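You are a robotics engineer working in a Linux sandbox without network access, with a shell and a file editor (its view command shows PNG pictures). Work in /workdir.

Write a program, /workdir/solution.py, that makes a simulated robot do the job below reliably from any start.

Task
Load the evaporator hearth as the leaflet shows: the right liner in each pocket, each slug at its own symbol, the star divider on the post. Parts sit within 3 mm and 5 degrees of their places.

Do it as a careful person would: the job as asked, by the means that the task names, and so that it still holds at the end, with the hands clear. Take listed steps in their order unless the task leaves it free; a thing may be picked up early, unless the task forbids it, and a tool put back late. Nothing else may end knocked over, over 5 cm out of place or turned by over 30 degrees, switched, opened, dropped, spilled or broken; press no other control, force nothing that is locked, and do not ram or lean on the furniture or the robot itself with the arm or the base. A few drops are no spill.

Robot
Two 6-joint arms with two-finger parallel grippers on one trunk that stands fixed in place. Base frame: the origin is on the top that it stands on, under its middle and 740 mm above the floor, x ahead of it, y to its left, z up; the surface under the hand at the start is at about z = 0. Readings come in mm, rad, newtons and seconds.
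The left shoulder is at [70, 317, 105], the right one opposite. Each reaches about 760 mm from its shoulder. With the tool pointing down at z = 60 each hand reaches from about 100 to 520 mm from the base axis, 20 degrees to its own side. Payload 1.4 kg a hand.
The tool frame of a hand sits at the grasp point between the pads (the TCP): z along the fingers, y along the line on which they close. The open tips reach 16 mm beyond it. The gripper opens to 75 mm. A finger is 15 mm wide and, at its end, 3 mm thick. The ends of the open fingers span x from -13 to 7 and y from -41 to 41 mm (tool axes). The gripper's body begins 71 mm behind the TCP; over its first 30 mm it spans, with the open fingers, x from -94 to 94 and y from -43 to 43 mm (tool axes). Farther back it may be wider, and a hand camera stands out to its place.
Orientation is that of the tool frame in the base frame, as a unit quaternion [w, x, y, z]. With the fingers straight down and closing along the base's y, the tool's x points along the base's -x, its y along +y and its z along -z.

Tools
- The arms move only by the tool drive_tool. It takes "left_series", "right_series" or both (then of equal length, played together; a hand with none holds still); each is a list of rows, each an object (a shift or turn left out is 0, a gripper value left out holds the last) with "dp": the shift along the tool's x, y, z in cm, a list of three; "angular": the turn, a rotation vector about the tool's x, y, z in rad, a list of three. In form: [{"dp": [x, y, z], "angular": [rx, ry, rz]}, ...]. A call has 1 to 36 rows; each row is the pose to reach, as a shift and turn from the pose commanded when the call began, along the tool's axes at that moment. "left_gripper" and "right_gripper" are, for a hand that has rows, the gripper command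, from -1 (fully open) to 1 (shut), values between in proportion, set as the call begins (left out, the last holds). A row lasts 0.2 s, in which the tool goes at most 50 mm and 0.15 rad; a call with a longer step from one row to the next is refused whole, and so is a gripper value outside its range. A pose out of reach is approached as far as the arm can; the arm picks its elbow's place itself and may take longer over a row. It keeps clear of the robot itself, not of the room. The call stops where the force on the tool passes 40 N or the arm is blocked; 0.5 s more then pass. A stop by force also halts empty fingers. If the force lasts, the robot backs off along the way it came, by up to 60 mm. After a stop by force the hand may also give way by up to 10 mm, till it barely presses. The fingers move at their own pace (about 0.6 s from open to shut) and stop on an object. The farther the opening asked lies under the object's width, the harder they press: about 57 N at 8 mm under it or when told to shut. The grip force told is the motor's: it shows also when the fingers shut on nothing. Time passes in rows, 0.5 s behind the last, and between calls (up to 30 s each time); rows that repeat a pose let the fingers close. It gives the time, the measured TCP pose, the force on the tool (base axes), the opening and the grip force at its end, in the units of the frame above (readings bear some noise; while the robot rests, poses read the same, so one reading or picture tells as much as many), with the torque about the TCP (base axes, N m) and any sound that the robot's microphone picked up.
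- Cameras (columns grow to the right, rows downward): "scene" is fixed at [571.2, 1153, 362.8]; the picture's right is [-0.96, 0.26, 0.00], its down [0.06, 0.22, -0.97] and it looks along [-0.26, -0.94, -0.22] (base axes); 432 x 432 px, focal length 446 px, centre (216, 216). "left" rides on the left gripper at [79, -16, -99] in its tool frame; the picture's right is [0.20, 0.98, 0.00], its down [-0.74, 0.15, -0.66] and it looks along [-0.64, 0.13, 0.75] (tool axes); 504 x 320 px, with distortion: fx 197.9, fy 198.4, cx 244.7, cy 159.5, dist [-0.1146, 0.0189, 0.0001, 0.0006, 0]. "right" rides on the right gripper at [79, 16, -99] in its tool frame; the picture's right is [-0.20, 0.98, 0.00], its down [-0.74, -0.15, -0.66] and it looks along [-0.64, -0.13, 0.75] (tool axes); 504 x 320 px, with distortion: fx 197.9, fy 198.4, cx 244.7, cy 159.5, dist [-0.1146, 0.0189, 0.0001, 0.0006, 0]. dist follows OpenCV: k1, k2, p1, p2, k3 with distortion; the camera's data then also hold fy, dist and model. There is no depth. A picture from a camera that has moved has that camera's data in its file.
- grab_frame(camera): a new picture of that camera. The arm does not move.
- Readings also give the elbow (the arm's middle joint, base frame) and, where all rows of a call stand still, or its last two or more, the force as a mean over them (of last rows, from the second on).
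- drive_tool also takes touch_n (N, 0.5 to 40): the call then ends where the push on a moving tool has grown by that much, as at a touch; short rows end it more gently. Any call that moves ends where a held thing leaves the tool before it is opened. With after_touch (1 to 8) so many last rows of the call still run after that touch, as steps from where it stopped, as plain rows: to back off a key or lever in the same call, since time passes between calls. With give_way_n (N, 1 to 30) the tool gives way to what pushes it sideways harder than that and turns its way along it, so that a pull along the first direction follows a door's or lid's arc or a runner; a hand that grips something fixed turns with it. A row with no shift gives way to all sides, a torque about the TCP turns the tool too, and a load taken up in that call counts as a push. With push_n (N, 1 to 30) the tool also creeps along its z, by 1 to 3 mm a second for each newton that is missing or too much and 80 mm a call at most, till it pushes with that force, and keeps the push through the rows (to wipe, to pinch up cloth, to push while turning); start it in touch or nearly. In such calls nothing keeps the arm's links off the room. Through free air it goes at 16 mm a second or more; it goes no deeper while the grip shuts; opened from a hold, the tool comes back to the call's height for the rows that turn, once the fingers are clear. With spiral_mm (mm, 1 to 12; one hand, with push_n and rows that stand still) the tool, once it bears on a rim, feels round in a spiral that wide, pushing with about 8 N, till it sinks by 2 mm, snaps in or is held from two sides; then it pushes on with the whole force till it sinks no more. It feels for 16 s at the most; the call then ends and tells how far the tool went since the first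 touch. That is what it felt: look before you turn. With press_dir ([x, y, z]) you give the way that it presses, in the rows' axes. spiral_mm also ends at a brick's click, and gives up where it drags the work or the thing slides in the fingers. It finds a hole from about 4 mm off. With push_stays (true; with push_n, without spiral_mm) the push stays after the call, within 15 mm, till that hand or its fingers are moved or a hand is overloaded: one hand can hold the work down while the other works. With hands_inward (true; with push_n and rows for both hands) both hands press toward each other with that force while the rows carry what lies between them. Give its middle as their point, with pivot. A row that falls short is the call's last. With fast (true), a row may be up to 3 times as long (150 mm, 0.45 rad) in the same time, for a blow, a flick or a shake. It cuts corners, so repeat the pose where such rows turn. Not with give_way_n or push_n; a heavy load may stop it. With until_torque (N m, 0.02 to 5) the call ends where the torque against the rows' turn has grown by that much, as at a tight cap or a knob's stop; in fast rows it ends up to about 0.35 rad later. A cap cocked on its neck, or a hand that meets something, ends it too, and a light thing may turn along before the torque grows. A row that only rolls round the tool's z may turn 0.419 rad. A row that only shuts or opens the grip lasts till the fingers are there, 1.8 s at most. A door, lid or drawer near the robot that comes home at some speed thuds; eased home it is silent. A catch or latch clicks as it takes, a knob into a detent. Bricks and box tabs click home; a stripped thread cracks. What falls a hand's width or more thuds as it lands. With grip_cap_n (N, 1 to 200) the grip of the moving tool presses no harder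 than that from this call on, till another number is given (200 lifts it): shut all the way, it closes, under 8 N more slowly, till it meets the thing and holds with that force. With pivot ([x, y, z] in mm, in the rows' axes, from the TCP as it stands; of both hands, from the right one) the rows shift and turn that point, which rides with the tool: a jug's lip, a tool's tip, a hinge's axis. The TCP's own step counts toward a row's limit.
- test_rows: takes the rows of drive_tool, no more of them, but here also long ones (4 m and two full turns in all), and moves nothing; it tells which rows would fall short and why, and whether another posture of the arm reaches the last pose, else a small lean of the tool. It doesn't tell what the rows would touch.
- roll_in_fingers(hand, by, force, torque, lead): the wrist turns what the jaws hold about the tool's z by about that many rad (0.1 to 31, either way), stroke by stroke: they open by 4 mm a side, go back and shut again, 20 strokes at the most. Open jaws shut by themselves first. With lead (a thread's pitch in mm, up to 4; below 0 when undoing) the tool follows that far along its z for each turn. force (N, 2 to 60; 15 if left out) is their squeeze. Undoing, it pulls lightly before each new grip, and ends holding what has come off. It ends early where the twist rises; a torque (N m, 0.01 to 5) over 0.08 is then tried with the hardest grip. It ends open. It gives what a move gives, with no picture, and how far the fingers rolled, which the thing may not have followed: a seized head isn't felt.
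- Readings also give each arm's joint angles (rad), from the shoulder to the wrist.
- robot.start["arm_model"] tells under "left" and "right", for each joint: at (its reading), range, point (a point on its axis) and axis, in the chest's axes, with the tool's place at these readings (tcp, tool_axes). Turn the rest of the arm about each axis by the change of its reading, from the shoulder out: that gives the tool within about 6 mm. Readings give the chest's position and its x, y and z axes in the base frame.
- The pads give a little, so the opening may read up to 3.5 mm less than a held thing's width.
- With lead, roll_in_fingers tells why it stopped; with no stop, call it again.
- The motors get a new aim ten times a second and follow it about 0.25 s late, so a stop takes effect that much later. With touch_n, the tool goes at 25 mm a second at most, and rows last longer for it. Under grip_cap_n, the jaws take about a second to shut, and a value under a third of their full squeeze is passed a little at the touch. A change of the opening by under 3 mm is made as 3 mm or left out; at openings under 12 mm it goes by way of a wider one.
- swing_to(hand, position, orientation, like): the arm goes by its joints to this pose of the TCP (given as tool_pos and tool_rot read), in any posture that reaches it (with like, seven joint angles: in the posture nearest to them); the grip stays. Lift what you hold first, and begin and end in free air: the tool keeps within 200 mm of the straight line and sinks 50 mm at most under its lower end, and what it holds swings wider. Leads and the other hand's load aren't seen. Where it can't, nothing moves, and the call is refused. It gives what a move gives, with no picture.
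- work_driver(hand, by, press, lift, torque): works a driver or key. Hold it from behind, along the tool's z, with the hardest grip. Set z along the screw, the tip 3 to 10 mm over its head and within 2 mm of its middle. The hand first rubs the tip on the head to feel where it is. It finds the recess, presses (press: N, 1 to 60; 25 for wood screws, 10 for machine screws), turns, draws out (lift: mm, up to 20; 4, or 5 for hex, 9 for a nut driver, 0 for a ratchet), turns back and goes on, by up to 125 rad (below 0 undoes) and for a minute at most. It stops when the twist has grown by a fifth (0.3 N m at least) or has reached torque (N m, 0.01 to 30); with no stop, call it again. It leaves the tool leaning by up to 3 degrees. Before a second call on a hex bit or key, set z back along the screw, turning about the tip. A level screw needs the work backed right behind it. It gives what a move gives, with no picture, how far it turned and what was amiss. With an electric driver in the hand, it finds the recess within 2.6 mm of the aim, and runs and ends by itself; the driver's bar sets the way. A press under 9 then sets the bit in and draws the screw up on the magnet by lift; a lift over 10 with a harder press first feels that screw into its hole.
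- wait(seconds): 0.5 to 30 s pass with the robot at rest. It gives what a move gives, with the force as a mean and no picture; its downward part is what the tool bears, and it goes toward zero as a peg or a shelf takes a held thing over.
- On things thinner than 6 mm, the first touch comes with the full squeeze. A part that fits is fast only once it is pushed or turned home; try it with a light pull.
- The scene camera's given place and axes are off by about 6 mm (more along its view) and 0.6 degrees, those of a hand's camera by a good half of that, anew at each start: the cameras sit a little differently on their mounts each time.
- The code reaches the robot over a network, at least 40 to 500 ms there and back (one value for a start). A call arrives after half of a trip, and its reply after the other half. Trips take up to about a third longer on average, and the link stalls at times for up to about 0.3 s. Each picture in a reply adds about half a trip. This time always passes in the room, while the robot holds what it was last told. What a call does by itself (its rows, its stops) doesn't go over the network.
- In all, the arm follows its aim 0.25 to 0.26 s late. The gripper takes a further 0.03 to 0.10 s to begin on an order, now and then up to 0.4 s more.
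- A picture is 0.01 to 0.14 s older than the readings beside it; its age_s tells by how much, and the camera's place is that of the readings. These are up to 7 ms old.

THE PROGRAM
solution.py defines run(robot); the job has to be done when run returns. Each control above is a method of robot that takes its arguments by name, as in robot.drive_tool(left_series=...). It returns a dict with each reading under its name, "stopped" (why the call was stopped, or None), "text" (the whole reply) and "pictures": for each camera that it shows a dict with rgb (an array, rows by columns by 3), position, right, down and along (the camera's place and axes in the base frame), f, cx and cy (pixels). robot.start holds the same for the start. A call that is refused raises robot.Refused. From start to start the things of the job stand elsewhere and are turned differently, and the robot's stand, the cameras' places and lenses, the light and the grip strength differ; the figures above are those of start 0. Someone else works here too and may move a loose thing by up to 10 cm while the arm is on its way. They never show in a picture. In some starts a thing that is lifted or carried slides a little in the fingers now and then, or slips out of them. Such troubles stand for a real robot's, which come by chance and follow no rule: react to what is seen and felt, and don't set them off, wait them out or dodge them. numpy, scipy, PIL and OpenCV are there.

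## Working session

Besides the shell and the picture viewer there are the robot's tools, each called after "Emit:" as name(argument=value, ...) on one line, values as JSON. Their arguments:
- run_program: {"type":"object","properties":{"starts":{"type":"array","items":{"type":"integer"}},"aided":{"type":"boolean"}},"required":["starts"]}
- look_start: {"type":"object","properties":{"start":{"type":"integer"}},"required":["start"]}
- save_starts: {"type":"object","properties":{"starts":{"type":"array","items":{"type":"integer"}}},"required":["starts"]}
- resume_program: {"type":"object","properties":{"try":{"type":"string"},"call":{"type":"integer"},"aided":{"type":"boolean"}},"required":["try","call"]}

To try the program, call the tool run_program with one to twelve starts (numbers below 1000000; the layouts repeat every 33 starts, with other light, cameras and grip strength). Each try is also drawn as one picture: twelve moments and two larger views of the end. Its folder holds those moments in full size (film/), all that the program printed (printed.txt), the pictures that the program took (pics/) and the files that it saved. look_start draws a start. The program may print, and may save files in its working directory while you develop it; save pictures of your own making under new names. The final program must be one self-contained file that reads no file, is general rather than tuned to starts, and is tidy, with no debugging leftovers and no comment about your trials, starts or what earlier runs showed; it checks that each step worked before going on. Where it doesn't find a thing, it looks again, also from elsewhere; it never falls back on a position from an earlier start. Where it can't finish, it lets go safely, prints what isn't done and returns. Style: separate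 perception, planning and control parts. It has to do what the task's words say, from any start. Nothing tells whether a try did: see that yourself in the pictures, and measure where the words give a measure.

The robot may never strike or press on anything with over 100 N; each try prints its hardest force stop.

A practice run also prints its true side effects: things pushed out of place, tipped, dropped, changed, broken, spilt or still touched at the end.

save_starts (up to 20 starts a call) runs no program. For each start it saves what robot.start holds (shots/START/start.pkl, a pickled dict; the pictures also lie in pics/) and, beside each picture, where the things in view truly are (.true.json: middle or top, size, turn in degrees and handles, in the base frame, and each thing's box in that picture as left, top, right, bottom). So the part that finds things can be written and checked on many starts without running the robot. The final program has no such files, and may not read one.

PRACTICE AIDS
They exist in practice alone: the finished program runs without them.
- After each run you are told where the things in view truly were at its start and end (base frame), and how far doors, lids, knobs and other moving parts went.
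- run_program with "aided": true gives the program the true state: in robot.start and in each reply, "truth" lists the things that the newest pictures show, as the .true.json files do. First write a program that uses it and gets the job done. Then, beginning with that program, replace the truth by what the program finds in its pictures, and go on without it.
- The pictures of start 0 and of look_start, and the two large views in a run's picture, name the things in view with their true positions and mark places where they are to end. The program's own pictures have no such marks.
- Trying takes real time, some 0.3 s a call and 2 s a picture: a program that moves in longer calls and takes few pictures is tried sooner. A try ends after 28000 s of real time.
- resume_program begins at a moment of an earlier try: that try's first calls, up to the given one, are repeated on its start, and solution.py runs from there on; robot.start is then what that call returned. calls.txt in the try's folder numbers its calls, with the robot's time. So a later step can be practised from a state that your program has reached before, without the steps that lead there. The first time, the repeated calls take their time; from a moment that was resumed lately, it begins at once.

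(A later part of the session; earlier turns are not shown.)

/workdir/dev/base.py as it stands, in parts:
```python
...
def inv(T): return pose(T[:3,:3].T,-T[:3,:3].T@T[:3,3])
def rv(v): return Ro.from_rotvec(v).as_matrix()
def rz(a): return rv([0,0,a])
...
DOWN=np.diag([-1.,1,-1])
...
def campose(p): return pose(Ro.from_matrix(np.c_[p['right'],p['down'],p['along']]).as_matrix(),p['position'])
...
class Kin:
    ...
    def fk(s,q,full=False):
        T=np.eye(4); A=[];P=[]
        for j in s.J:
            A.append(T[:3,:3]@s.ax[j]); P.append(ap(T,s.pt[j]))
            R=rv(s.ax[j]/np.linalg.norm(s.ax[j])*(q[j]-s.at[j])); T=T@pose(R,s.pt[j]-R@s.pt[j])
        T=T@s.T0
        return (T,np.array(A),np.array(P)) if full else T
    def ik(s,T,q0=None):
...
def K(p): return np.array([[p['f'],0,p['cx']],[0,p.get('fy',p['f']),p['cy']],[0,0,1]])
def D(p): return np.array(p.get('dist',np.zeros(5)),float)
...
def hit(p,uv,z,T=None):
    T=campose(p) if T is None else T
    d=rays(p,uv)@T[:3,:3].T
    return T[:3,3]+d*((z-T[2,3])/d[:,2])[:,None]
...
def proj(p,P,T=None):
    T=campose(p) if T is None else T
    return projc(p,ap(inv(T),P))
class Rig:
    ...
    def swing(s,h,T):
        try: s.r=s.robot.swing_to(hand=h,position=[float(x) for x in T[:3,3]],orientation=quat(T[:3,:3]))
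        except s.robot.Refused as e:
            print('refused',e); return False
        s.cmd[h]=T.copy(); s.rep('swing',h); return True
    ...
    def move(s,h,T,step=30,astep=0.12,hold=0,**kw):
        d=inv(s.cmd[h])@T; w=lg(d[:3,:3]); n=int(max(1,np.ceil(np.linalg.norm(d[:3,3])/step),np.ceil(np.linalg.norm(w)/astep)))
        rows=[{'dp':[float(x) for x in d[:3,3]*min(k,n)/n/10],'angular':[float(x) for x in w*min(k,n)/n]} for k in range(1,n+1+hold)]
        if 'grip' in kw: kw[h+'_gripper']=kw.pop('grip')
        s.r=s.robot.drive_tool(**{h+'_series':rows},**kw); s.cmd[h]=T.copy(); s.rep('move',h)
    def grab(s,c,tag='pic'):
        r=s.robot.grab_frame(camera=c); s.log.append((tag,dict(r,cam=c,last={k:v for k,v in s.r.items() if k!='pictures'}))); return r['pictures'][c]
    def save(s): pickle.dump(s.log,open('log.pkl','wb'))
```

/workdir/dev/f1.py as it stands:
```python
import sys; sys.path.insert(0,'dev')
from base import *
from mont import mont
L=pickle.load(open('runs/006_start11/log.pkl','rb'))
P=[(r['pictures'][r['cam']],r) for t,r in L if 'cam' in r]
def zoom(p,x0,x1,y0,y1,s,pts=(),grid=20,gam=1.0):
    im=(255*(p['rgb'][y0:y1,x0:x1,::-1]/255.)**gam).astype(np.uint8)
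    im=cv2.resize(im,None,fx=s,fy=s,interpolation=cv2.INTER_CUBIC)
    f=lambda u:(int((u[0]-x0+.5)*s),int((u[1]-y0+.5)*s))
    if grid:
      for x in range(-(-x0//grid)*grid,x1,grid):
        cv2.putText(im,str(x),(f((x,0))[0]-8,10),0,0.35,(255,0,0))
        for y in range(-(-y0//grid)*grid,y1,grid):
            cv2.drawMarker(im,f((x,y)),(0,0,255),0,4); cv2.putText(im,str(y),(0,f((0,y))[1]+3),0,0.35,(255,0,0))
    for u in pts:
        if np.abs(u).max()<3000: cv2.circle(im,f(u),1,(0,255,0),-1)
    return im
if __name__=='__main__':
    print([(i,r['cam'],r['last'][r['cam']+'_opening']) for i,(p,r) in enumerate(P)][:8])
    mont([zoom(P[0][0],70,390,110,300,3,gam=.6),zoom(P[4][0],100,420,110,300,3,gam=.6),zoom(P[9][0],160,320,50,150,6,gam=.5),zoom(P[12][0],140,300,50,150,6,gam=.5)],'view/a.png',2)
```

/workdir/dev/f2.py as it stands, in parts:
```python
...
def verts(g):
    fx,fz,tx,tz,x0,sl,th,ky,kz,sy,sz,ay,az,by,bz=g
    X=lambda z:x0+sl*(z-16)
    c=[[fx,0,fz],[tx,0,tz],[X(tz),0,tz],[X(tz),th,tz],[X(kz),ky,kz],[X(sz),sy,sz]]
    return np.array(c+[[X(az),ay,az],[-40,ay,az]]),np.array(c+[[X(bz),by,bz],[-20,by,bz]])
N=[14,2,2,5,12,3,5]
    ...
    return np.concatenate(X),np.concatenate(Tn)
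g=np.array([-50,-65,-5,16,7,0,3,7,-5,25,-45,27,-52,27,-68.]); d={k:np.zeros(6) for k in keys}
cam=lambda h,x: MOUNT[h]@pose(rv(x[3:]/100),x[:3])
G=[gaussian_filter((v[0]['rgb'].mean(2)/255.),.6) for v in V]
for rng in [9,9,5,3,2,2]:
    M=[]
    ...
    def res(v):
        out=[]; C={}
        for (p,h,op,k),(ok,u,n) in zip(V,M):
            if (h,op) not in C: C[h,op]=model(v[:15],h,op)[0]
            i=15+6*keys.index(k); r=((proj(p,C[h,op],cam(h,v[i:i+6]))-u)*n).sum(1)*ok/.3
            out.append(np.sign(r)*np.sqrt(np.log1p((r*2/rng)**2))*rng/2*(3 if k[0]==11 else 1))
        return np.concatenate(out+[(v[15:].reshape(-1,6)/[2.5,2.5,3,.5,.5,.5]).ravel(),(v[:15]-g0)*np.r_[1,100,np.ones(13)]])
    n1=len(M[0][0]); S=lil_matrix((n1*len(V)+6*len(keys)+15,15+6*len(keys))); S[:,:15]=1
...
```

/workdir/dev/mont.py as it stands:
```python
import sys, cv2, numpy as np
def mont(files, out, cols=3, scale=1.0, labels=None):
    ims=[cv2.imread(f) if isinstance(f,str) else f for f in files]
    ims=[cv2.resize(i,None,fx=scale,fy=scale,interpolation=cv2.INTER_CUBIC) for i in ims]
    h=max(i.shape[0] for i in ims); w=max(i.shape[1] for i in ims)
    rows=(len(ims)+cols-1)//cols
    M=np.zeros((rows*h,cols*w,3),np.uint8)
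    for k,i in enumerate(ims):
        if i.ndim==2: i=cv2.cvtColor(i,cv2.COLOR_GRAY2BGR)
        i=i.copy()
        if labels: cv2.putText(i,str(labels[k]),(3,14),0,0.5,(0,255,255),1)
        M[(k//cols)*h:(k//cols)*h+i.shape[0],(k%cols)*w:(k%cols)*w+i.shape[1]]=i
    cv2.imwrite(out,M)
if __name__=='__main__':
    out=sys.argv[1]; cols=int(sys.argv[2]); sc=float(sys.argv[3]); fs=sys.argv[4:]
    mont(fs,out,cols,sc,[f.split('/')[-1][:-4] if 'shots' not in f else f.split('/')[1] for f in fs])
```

View /workdir/view/a.png

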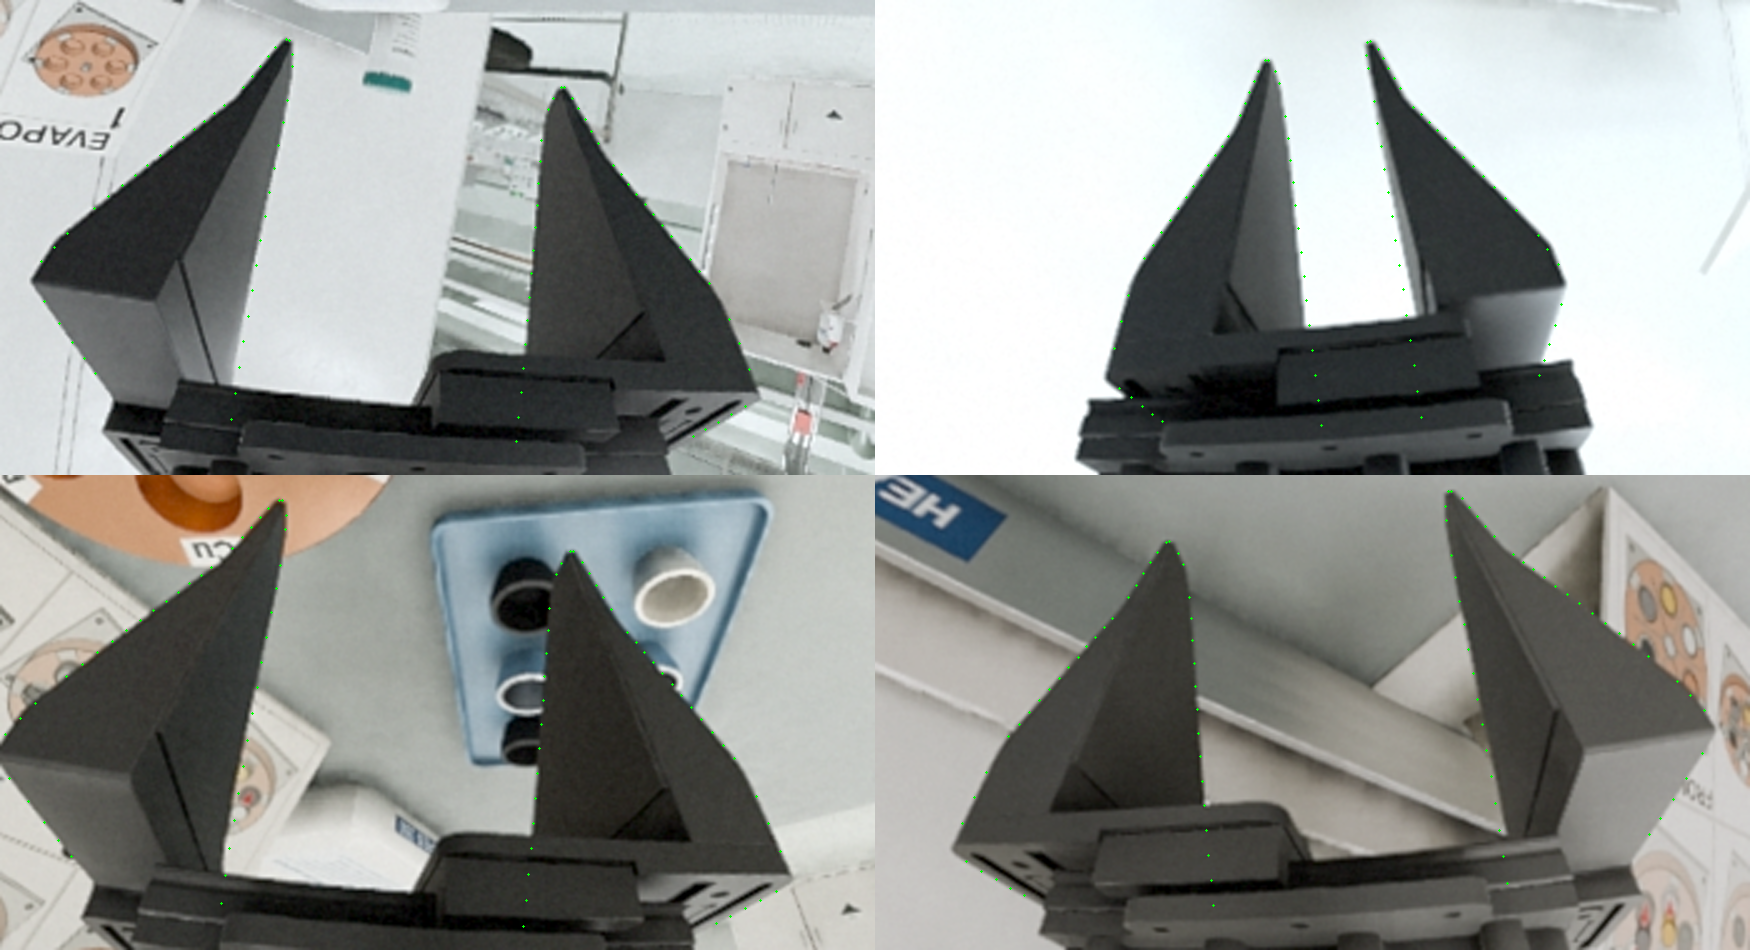

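```bash
cd /workdir; python3 - <<'E'
import re
s=open('dev/f2.py').read()
s=s.replace("fx,fz,tx,tz,x0,sl,th,ky,kz,sy,sz,ay,az,by,bz=g","fx,fa,tx,tz,x0,ta,th,ky,kz,sy,sz,ay,az,by,bz=g; sl=0; fz=-45")
s=s.replace("return np.array(c+[[X(az)","return np.array([[fx,fa,fz],[tx,ta,tz]]+c[2:]+[[X(az)").replace("g=np.array([-50,-65,-5,16,7,0,3,7,-5,25,-45,27,-52,27,-68.])","g=np.array([-49,0,-7,13.7,5.9,0,2.6,7.4,-13,23,-50.6,25.6,-62.3,22.7,-70.8])").replace("np.r_[1,100,np.ones(13)]","1").replace("[9,9,5,3,2,2]","[9,9,5,3,2,2,2,2]")
open('dev/f2.py','w').write(s)
E
python3 dev/f2.py | tail -20 | head -4; cat > dev/z.py <<'E'
from f1 import *
mont([zoom(P[17][0],100,420,0,140,3),zoom(P[19][0],180,500,10,150,3),zoom(P[22][0],40,360,0,150,3),zoom(P[26][0],100,420,0,140,3),zoom(P[20][0],170,490,10,160,3),zoom(P[25][0],100,420,0,140,3)],'view/a.png',2)
E
python3 dev/z.py
```

```text
[-49.87   1.44  -7.38  14.09   5.66  -0.09   2.72   7.47 -12.69  23.19 -50.18  25.78 -61.98  22.97 -70.56] 0.10103759406715244
[-49.9    1.44  -7.39  14.12   5.64  -0.08   2.72   7.48 -12.67  23.2  -50.15  25.79 -61.92  22.99 -70.56] 0.10001230831352854
[-49.93   1.44  -7.43  14.13   5.62  -0.08   2.73   7.47 -12.64  23.2  -50.12  25.8  -61.91  23.   -70.55] 0.09966947164399582
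left [ 0.29 -0.02  0.12 -0.14  0.2   0.06] [2.03 1.95 4.78 0.37 0.23 0.29] [4.05 4.49 9.63 0.98 0.7  0.77] [ 2.94 -1.71 -0.91 -0.06  0.12 -0.05] [ 1.2  -1.45 -4.4  -0.69 -0.12  0.49]
```

View /workdir/view/a.png

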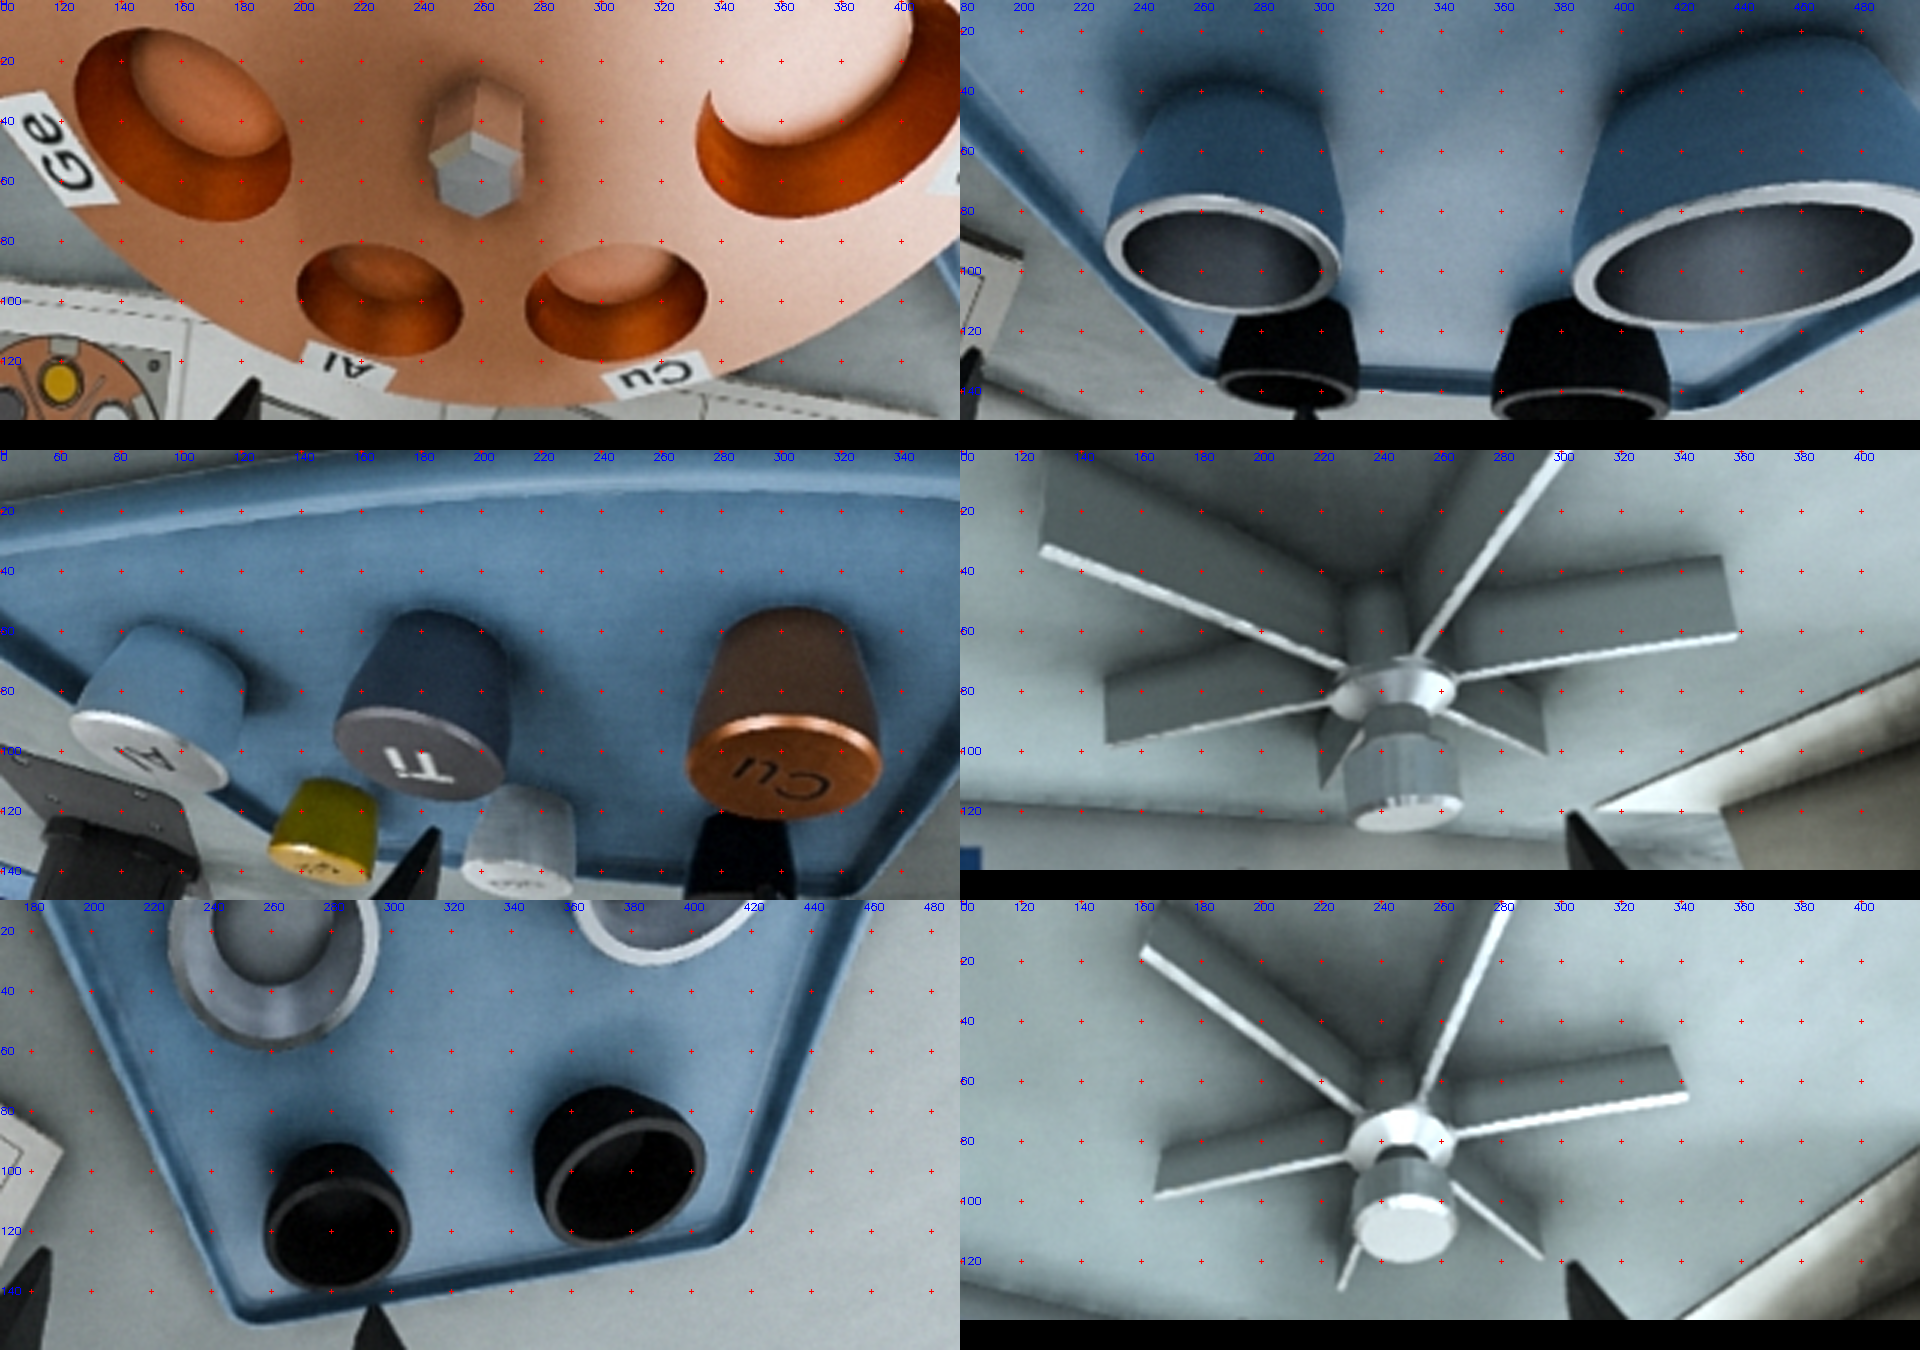

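```bash
cd /workdir; mkdir -p src; cat > dev/core.py <<'E'
import math
from dataclasses import dataclass, field
import cv2
import numpy as np
from scipy.spatial.transform import Rotation

def turn(vector):
    return cv2.Rodrigues(np.asarray(vector, float))[0]
def turn_z(angle):
    return turn([0.0, 0.0, angle])
def turn_vector(matrix):
    return Rotation.from_matrix(matrix).as_rotvec()
def frame(axes=np.eye(3), origin=(0.0, 0.0, 0.0)):
    pose = np.eye(4)
    pose[:3, :3] = axes
    pose[:3, 3] = origin
    return pose
def inverse(pose):
    return frame(pose[:3, :3].T, -pose[:3, :3].T @ pose[:3, 3])
def carry(pose, points):
    return np.asarray(points) @ pose[:3, :3].T + pose[:3, 3]
def nudge(step):
    return frame(turn(step[3:]), step[:3])
def unit(v):
    return v / (np.linalg.norm(v, axis=-1, keepdims=True) + 1e-12)
ANY = np.zeros(3); BRIGHT = np.full(3, 0.58); BLUISH = np.array([-1.4, 0.0, 1.4])

def ring(radius, height, tint=ANY, centre=(0.0, 0.0), count=36):
    a = np.arange(count) * 2 * np.pi / count
    c, s, o = np.cos(a), np.sin(a), np.zeros(count)
    return np.c_[centre[0] + radius * c, centre[1] + radius * s, o + height, -s, c, o, np.tile(tint, (count, 1))]
def stroke(start, end, count, tint=ANY):
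    start, end = np.asarray(start, float), np.asarray(end, float)
    share = (np.arange(count)[:, None] + 1) / (count + 1)
    return np.c_[start + share * (end - start), np.tile(np.r_[unit(end - start), tint], (count, 1))]
def moved(pose, outline):
    return np.c_[carry(pose, outline[:, :3]), outline[:, 3:6] @ pose[:3, :3].T, outline[:, 6:]]

class View:
    def __init__(self, picture, pose):
        self.pose = pose
        self.rgb = picture["rgb"].astype(np.float32) / 255
        self.focal = np.array([picture["f"], picture.get("fy", picture["f"])])
        self.middle = np.array([picture["cx"], picture["cy"]])
        self.dist = np.array(picture.get("dist", np.zeros(5)), float)
        smooth = cv2.GaussianBlur(self.rgb, (0, 0), 0.6)
        self.slopes = [cv2.Scharr(smooth, -1, *order, scale=1 / 32) for order in ((1, 0), (0, 1))]
        self.free = np.zeros(self.rgb.shape[:2], np.uint8)
        self.free[2:-2, 2:-2] = 1
    def pixels(self, points):
        local = (np.asarray(points) - self.pose[:3, 3]) @ self.pose[:3, :3]
        depth = np.maximum(local[..., 2], 0.3 * np.linalg.norm(local, axis=-1))
        x, y = local[..., 0] / depth, local[..., 1] / depth
        k1, k2, p1, p2, _ = self.dist
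        r2 = x * x + y * y
        gain = 1 + k1 * r2 + k2 * r2 * r2
        bent = np.stack([x * gain + 2 * p1 * x * y + p2 * (r2 + 2 * x * x), y * gain + p1 * (r2 + 2 * y * y) + 2 * p2 * x * y], -1)
        return np.where(local[..., 2:] > 0, bent * self.focal + self.middle, -999.0)
    @staticmethod
    def sample(image, pixels, mode=cv2.INTER_LINEAR):
        return cv2.remap(image, pixels.astype(np.float32), None, mode)
    def trace(self, outline):
        at = self.pixels(outline[:, :3])
        along = unit(self.pixels(outline[:, :3] + 0.1 * outline[:, 3:6]) - at)
        return at, np.c_[-along[:, 1], along[:, 0]]
    def strength(self, pixels, normal, tint):
        slope = sum(self.sample(s, pixels, cv2.INTER_CUBIC) * normal[:, i, None, None] for i, s in enumerate(self.slopes))
        signed = -np.einsum("nkc,nc->nk", slope, tint)
        return np.where(tint.any(1)[:, None], signed, np.linalg.norm(slope, axis=2))
    def edges(self, at, normal, tint, reach):
        steps = np.arange(-reach - 0.5, reach + 0.51, 0.5)
        pixels = at[:, None] + normal[:, None] * steps[:, None]
        strength = self.strength(pixels, normal, tint)
        free = self.sample(self.free, pixels, cv2.INTER_NEAREST) > 0
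        before, here, after = strength[:, :-2], strength[:, 1:-1], strength[:, 2:]
        peak = (here >= before) & (here > after) & (here > 0.012) & free[:, 1:-1]
        best = np.argmax(peak * here * np.exp(-(steps[1:-1] / reach) ** 2), axis=1)
        before, here, after, peak = (a[np.arange(len(at)), best] for a in (before, here, after, peak))
        offset = steps[best + 1] + peak * 0.25 * (after - before) / (2 * here - before - after + 1e-9)
        return offset, peak * here ** 2 / (here ** 2 + 0.04 ** 2), free[:, len(steps) // 2]
    def fit(self, outline, pose, spread, reaches=(5, 3, 2, 1.5)):
        step = np.zeros(6); prior = np.diag(1 / np.square(spread))
        for reach in reaches:
            now = pose @ nudge(step)
            placed = moved(now, outline)
            at, normal = self.trace(placed)
            offset, weight, seen = self.edges(at, normal, outline[:, 6:], reach)
            shift = np.stack([np.sum((self.pixels(placed[:, :3] + 0.1 * now[:3, i]) - at) * normal, 1) * 10 for i in range(3)], 1)
            jac = np.c_[shift, np.cross(outline[:, :3], shift)]
            change = np.zeros(6)
            for width in (1.0, 0.7, 0.5, 0.4):
                w = weight / (1 + ((offset - jac @ change) / (width * reach)) ** 2) ** 2 / (0.5 * reach) ** 2
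                info = jac.T @ (w[:, None] * jac) + prior
                change = np.linalg.solve(info, jac.T @ (w * offset) - prior @ step)
            step += change
        agree = weight * (np.abs(offset - jac @ change) < 1.0)
        return pose @ nudge(step), agree.sum() / max(seen.sum(), 1), seen.mean(), np.sqrt(np.diag(np.linalg.inv(info)))

def mount(side):
    axes = np.array([[0.2025, -0.7386, -0.643], [0.9793, 0.1527, 0.133], [0.0, -0.6566, 0.7543]])
    axes = np.diag([1, side, 1]) @ axes @ np.diag([side, 1, 1])
    return frame(Rotation.from_matrix(axes).as_matrix(), [78.6, -16.1 * side, -99.5])
def finger_corners(side, opening):
    shared = [[-7.4, 0, 14.1], [5.6, 0, 14.1], [5.6, 2.7, 14.1], [5.6, 7.5, -12.6], [5.6, 23.2, -50.1]]
    near = np.array([[-49.9, 1.4, -45], *shared, [5.6, 25.8, -61.9], [-40, 25.8, -61.9]])
    far = np.array([[-49.9, 0.0, -45], *shared, [5.6, 23.0, -70.5], [-20, 23.0, -70.5]])
    return [(c + [0, opening / 2, 0]) * [1, sign, 1] for c, sign in ((near, -side), (far, side))]
def finger_outline(side, opening):
    parts = []
    for corners, sign in zip(finger_corners(side, opening), (-side, side)):
        for a, b, count in zip(corners, corners[1:], (14, 2, 2, 5, 12, 3, 5)):
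            parts.append(stroke(*(a, b)[::-sign], count, -BRIGHT))
    return np.vstack(parts)
def calibrate(picture, side, opening):
    view = View(picture, np.eye(4)); M=mount(side)
    out = moved(inverse(M), finger_outline(side, opening))
    T,q,_,sd = view.fit(out, np.eye(4), [2.5, 2.5, 5, .004, .004, .004], (14, 10, 6, 4, 2, 1.5, 1, 1))
    return M @ inverse(T), q, sd
E
cat > dev/m3.py <<'E'
import sys; sys.path.insert(0,'dev')
from f1 import *
from core import *
for i in (3,11,14,16):
  s=pickle.load(open(f'shots/{i}/start.pkl','rb'))
  for h,side in (('left',1),('right',-1)):
    M,q,sd=calibrate(s['pictures'][h],side,75); print(i,h,(inverse(mount(side))@M)[:3,3],round(q,2),sd[:3])
def hearth():
    return np.vstack([ring(88,56,count=120)]+[ring(18.5,56,centre=52*np.array([np.cos(a),np.sin(a)])) for a in np.arange(6)*np.pi/3])
p=P[17][0]; names=dict(Ge=(161,43),Al=(226,100),Cu=(305,100))
X=np.array([[52*np.cos(k*np.pi/3),52*np.sin(k*np.pi/3),56] for k in (2,3,4,5)]+[[0,0,56]]); U=np.array([(161,45),(226,101),(305,101),(375,35),(260,36)],float)
ok,r,t=cv2.solvePnP(X,U,K(p),D(p),flags=cv2.SOLVEPNP_IPPE); v=View(p,inverse(frame(turn(r.ravel()),t.ravel())))
T,q,seen,sd=v.fit(hearth(),np.eye(4),[20,20,20,.2,.2,.2],(8,6,4,3,2,1.5,1.5)); v.pose=inverse(T)@v.pose; print(q,sd,v.pose[:3,3])
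print('label',hit(p,[(113,31),(138,67),(122,68)],56,v.pose)@turn_z(2*np.pi/3))
print('label',hit(p,[(300,124),(332,117),(339,123),(305,132)],56,v.pose)@turn_z(4*np.pi/3))
def scan(fn,A,B):
    S=np.zeros((len(A),len(B)))
    for i,a in enumerate(A):
        for j,b in enumerate(B):
            o=fn(a,b); at,n=v.trace(o); S[i,j]=v.strength(at[:,None],n,o[:,6:]).mean()
    i,j=np.unravel_index(S.argmax(),S.shape); return A[i],B[j],S.max()
print('floor',scan(lambda r,z:np.vstack([ring(r,z,BRIGHT,X[k,:2]) for k in range(4)]),np.arange(10,18,.2),np.arange(32,50,.25)))
def hexf(u,a): 
    s=least_squares(lambda x:np.concatenate([v.pixels([x[0]*np.cos(np.radians(b)),x[0]*np.sin(np.radians(b)),x[1]])-w for w,b in zip(u,a)]),[7,70]); return s.x,s.fun
print('post top',hexf([(256.5,49.5),(268.5,54.5),(269,66),(258.5,71.5),(246,66.5),(245.5,56)],[30,-30,-90,-150,150,90]))
print('post sh',hexf([(256.7,43.7),(272,50),(242,52)],[30,-30,90]))
# star
o={26:dict(t=[(127,33),None,(359,62),(295,101),(220,112),(148,98)],b=[None,None,(353,35),None,None,(147,75)],k=[(248,120)]),25:dict(t=[(161,17),None,(342,65),(293,119),(226,129),(164,98)],b=[None,None,(336,48),None,None,(167,83)],k=[(248,108.5)])}
def res(x):
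    out=[]
    for n,(i,ob) in enumerate(o.items()):
        T=campose(P[i][0]); d=x[3+6*n:9+6*n]; T=pose(rv(d[3:])@T[:3,:3],T[:3,3]+d[:3])
        for key,z in (('t',x[0]),('b',0)):
            for k,u in enumerate(ob[key]):
                a=np.radians(213-60*k)
                if u: out+=list(proj(P[i][0],[283+70*np.cos(a),-279+70*np.sin(a),z],T)-u)
        out+=list(proj(P[i][0],[283,-279,x[1]],T)-ob['k'][0])
    res.T=T
    return out
s=least_squares(res,np.r_[20,46,0,np.zeros(12)]); print('star',s.x,s.fun.std())
v=View(P[25][0],res.T)
print('knob top',scan(lambda r,z:ring(r,z,BRIGHT,(283,-279)),np.arange(6,12,.2),np.arange(43,48,.25)))
print('hub top',scan(lambda r,z:ring(r,z,BRIGHT,(283,-279)),np.arange(8,14,.2),np.arange(17,28,.25)))
E
python3 dev/m3.py
```

```text
3 left [ 0.94 -1.11 -4.43] 0.84 [0.46 0.3  0.14]
3 right [-1.46 -1.6  -5.45] 0.9 [0.45 0.28 0.12]
11 left [ 2.95 -1.75 -0.93] 0.91 [0.45 0.27 0.11]
11 right [-2.48  1.79 -0.87] 0.87 [0.48 0.29 0.15]
14 left [2.29 0.85 6.48] 0.84 [0.46 0.25 0.12]
14 right [0.33 0.07 4.98] 0.83 [0.48 0.29 0.14]
16 left [2.08 2.15 9.67] 0.84 [0.47 0.25 0.12]
16 right [1.65 3.67 2.73] 0.85 [0.49 0.3  0.13]
0.5943927344798114 [0.15 0.12 0.11 0.   0.   0.  ] [ 55.29  21.21 145.1 ]
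label [[ 75.35 -10.4   56.  ]
 [ 74.96  13.53  56.  ]
 [ 86.73  13.33  56.  ]]
label [[ 73.63 -10.9   56.  ]
 [ 75.11  12.56  56.  ]
 [ 84.41  15.22  56.  ]
 [ 85.72 -11.57  56.  ]]
floor (np.float64(14.399999999999984), np.float64(41.5), np.float64(0.04789502719801931))
post top (array([ 5.78, 71.93]), array([ 0.46, -0.14,  0.72,  0.75,  0.29,  0.35, -0.12, -0.06,  1.  , -0.09,  0.16, -0.51]))
post sh (array([ 7.38, 70.27]), array([ 0.38, -0.3 ,  0.73,  1.06,  0.72, -0.54]))
star [ 17.84  44.15 148.7    1.92  -7.62  -7.84  -0.05   0.04  -0.     1.51  -5.91  -0.91  -0.05   0.05   0.  ] 0.3478878102540464
knob top (np.float64(11.800000000000004), np.float64(44.5), np.float64(0.22840927553185297))
hub top (np.float64(13.199999999999982), np.float64(19.75), np.float64(0.19855849441809814))
```

```bash
cd /workdir; cat > dev/e3.py <<'E'
def run(robot):
    g=Rig(robot); h='left'; k=Kin(robot.start,h)
    def ori(head,tilt,roll=0): return rz(np.radians(head))@rv([0,-np.radians(tilt),0])@DOWN@rz(np.radians(roll))
    def go(p,head,tilt,roll=0,pic=True,**kw):
        T=pose(ori(head,tilt,roll),p)
        if k.ik(T)[1]>1: print('skip',p); return
        g.move(h,T,hold=4,**kw)
        if pic: g.grab(h)
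    g.swing(h,pose(ori(-17,5),[330,210,130]))
    q0,_=k.ik(g.cmd[h])
    for j in [0,1,3,4,5,6]:
        for sg in (1,-1):
            q=q0.copy(); q[j]+=sg*0.07; g.move(h,k.fk(q)); g.move(h,k.fk(q0),hold=4); g.grab(h)
    for roll in (-90,-45,45,90): go([330,210,130],-17,5,roll)
    go([330,210,130],-17,30)
    go([330,210,100],-17,45)
    go([300,220,200],-17,15)
    go([350,330,130],5,5)
    go([420,400,70],15,5)
    go([480,430,70],15,20)
    go([420,400,70],15,0,60)
    go([350,330,130],5,5)
    go([240,130,130],-50,5)
    go([220,40,70],-60,0)
    go([220,40,70],-60,0,-60)
    go([220,40,70],-60,20)
    g.save()
E
cat dev/base.py dev/e3.py | sed "s/^        print(tag,h,'t'.*$//" > solution.py
```

```text
(no output)
```

Emit:
run_program(starts=[3,36,69], aided=true)

```text
start 3: the program ran to its end; ended at 90 s after 69 calls; force stops 0; side effects: none; picture: runs/007_start3/film.png
truly, at the start (base frame, mm): molybdenum liner middle [474.0, 395.0, 16.0], turned -123.0 degrees; gold slug middle [208.0, -33.0, 16.0], turned -105.0 degrees; graphite liner middle [454.0, 492.0, 16.0], turned -123.0 degrees; titanium slug middle [201.0, 54.0, 16.0], turned -141.0 degrees; alumina liner middle [377.0, 375.0, 16.0], turned -123.0 degrees; germanium slug middle [288.0, 61.0, 16.0], turned -123.0 degrees; graphite liner middle [435.0, 336.0, 16.0], turned -123.0 degrees; aluminium slug middle [161.0, 7.0, 16.0], turned -132.0 degrees; molybdenum liner middle [415.0, 433.0, 16.0], turned -123.0 degrees; copper slug middle [241.0, 101.0, 16.0], turned -150.0 degrees; graphite liner middle [512.0, 453.0, 16.0], turned -123.0 degrees; silica slug middle [248.0, 14.0, 16.0], turned -114.0 degrees; star divider middle [296.0, -181.0, 23.0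], turned 65.0 degrees; liner tray middle [444.0, 414.0, 6.0], turned -123.0 degrees; slug tray middle [224.0, 34.0, 6.0], turned -130.0 degrees; leaflet middle [598.0, 27.0, 133.0], turned -122.0 degrees
truly, at the end (base frame, mm): molybdenum liner middle [474.0, 395.0, 16.0], turned -123.0 degrees; gold slug middle [208.0, -33.0, 16.0], turned -105.0 degrees; graphite liner middle [454.0, 492.0, 16.0], turned -123.0 degrees; titanium slug middle [201.0, 54.0, 16.0], turned -141.0 degrees; alumina liner middle [377.0, 375.0, 16.0], turned -123.0 degrees; germanium slug middle [288.0, 61.0, 16.0], turned -123.0 degrees; graphite liner middle [435.0, 336.0, 16.0], turned -123.0 degrees; aluminium slug middle [161.0, 7.0, 16.0], turned -132.0 degrees; molybdenum liner middle [415.0, 433.0, 16.0], turned -123.0 degrees; copper slug middle [241.0, 101.0, 16.0], turned -150.0 degrees; graphite liner middle [512.0, 453.0, 16.0], turned -123.0 degrees; silica slug middle [248.0, 14.0, 16.0], turned -114.0 degrees; star divider middle [296.0, -181.0, 23.0], turned 65.0 degrees; slug tray middle [224.0, 34.0, 6.0], turned -130.0 degrees; leaflet middle [598.0, 27.0, 133.0], turned -122.0 degrees; liner tray middle [444.0, 414.0, 6.0], turned -123.0 degrees

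start 36: the program ran to its end; ended at 106 s after 69 calls; force stops 0; side effects: none; picture: runs/007_start36/film.png
truly, at the start (base frame, mm): molybdenum liner middle [474.0, 395.0, 16.0], turned -123.0 degrees; gold slug middle [208.0, -33.0, 16.0], turned -105.0 degrees; graphite liner middle [454.0, 492.0, 16.0], turned -123.0 degrees; alumina liner middle [377.0, 375.0, 16.0], turned -123.0 degrees; germanium slug middle [288.0, 61.0, 16.0], turned -123.0 degrees; graphite liner middle [435.0, 336.0, 16.0], turned -123.0 degrees; aluminium slug middle [161.0, 7.0, 16.0], turned -132.0 degrees; molybdenum liner middle [415.0, 433.0, 16.0], turned -123.0 degrees; graphite liner middle [512.0, 453.0, 16.0], turned -123.0 degrees; silica slug middle [248.0, 14.0, 16.0], turned -114.0 degrees; star divider middle [296.0, -181.0, 23.0], turned 65.0 degrees; liner tray middle [444.0, 414.0, 6.0], turned -123.0 degrees; slug tray middle [224.0, 34.0, 6.0], turned -130.0 degrees; leaflet middle [598.0, 27.0, 133.0], turned -122.0 degrees
truly, at the end (base frame, mm): molybdenum liner middle [474.0, 395.0, 16.0], turned -123.0 degrees; gold slug middle [208.0, -33.0, 16.0], turned -105.0 degrees; graphite liner middle [454.0, 492.0, 16.0], turned -123.0 degrees; titanium slug middle [201.0, 54.0, 16.0], turned -141.0 degrees; alumina liner middle [377.0, 375.0, 16.0], turned -123.0 degrees; germanium slug middle [288.0, 61.0, 16.0], turned -123.0 degrees; graphite liner middle [435.0, 336.0, 16.0], turned -123.0 degrees; aluminium slug middle [161.0, 7.0, 16.0], turned -132.0 degrees; molybdenum liner middle [415.0, 433.0, 16.0], turned -123.0 degrees; copper slug middle [241.0, 101.0, 16.0], turned -150.0 degrees; graphite liner middle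 [512.0, 453.0, 16.0], turned -123.0 degrees; silica slug middle [248.0, 14.0, 16.0], turned -114.0 degrees; star divider middle [296.0, -181.0, 23.0], turned 65.0 degrees; slug tray middle [224.0, 34.0, 6.0], turned -130.0 degrees; leaflet middle [598.0, 27.0, 133.0], turned -122.0 degrees; liner tray middle [444.0, 414.0, 6.0], turned -123.0 degrees

start 69: the program ran to its end; ended at 103 s after 69 calls; force stops 0; side effects: none; picture: runs/007_start69/film.png
truly, at the start (base frame, mm): molybdenum liner middle [474.0, 395.0, 16.0], turned -123.0 degrees; gold slug middle [208.0, -33.0, 16.0], turned -105.0 degrees; graphite liner middle [454.0, 492.0, 16.0], turned -123.0 degrees; titanium slug middle [201.0, 54.0, 16.0], turned -141.0 degrees; alumina liner middle [377.0, 375.0, 16.0], turned -123.0 degrees; germanium slug middle [288.0, 61.0, 16.0], turned -123.0 degrees; graphite liner middle [435.0, 336.0, 16.0], turned -123.0 degrees; aluminium slug middle [161.0, 7.0, 16.0], turned -132.0 degrees; molybdenum liner middle [415.0, 433.0, 16.0], turned -123.0 degrees; graphite liner middle [512.0, 453.0, 16.0], turned -123.0 degrees; silica slug middle [248.0, 14.0, 16.0], turned -114.0 degrees; star divider middle [296.0, -181.0, 23.0], turned 65.0 degrees; liner tray middle [444.0, 414.0, 6.0], turned -123.0 degrees; slug tray middle [224.0, 34.0, 6.0], turned -130.0 degrees; leaflet middle [598.0, 27.0, 133.0], turned -122.0 degrees
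truly, at the end (base frame, mm): molybdenum liner middle [474.0, 395.0, 16.0], turned -123.0 degrees; gold slug middle [208.0, -33.0, 16.0], turned -105.0 degrees; graphite liner middle [454.0, 492.0, 16.0], turned -123.0 degrees; titanium slug middle [201.0, 54.0, 16.0], turned -141.0 degrees; alumina liner middle [377.0, 375.0, 16.0], turned -123.0 degrees; germanium slug middle [288.0, 61.0, 16.0], turned -123.0 degrees; graphite liner middle [435.0, 336.0, 16.0], turned -123.0 degrees; aluminium slug middle [161.0, 7.0, 16.0], turned -132.0 degrees; molybdenum liner middle [415.0, 433.0, 16.0], turned -123.0 degrees; copper slug middle [241.0, 101.0, 16.0], turned -150.0 degrees; graphite liner middle [512.0, 453.0, 16.0], turned -123.0 degrees; silica slug middle [248.0, 14.0, 16.0], turned -114.0 degrees; star divider middle [296.0, -181.0, 23.0], turned 65.0 degrees; slug tray middle [224.0, 34.0, 6.0], turned -130.0 degrees; leaflet middle [598.0, 27.0, 133.0], turned -122.0 degrees; liner tray middle [444.0, 414.0, 6.0], turned -123.0 degrees
```

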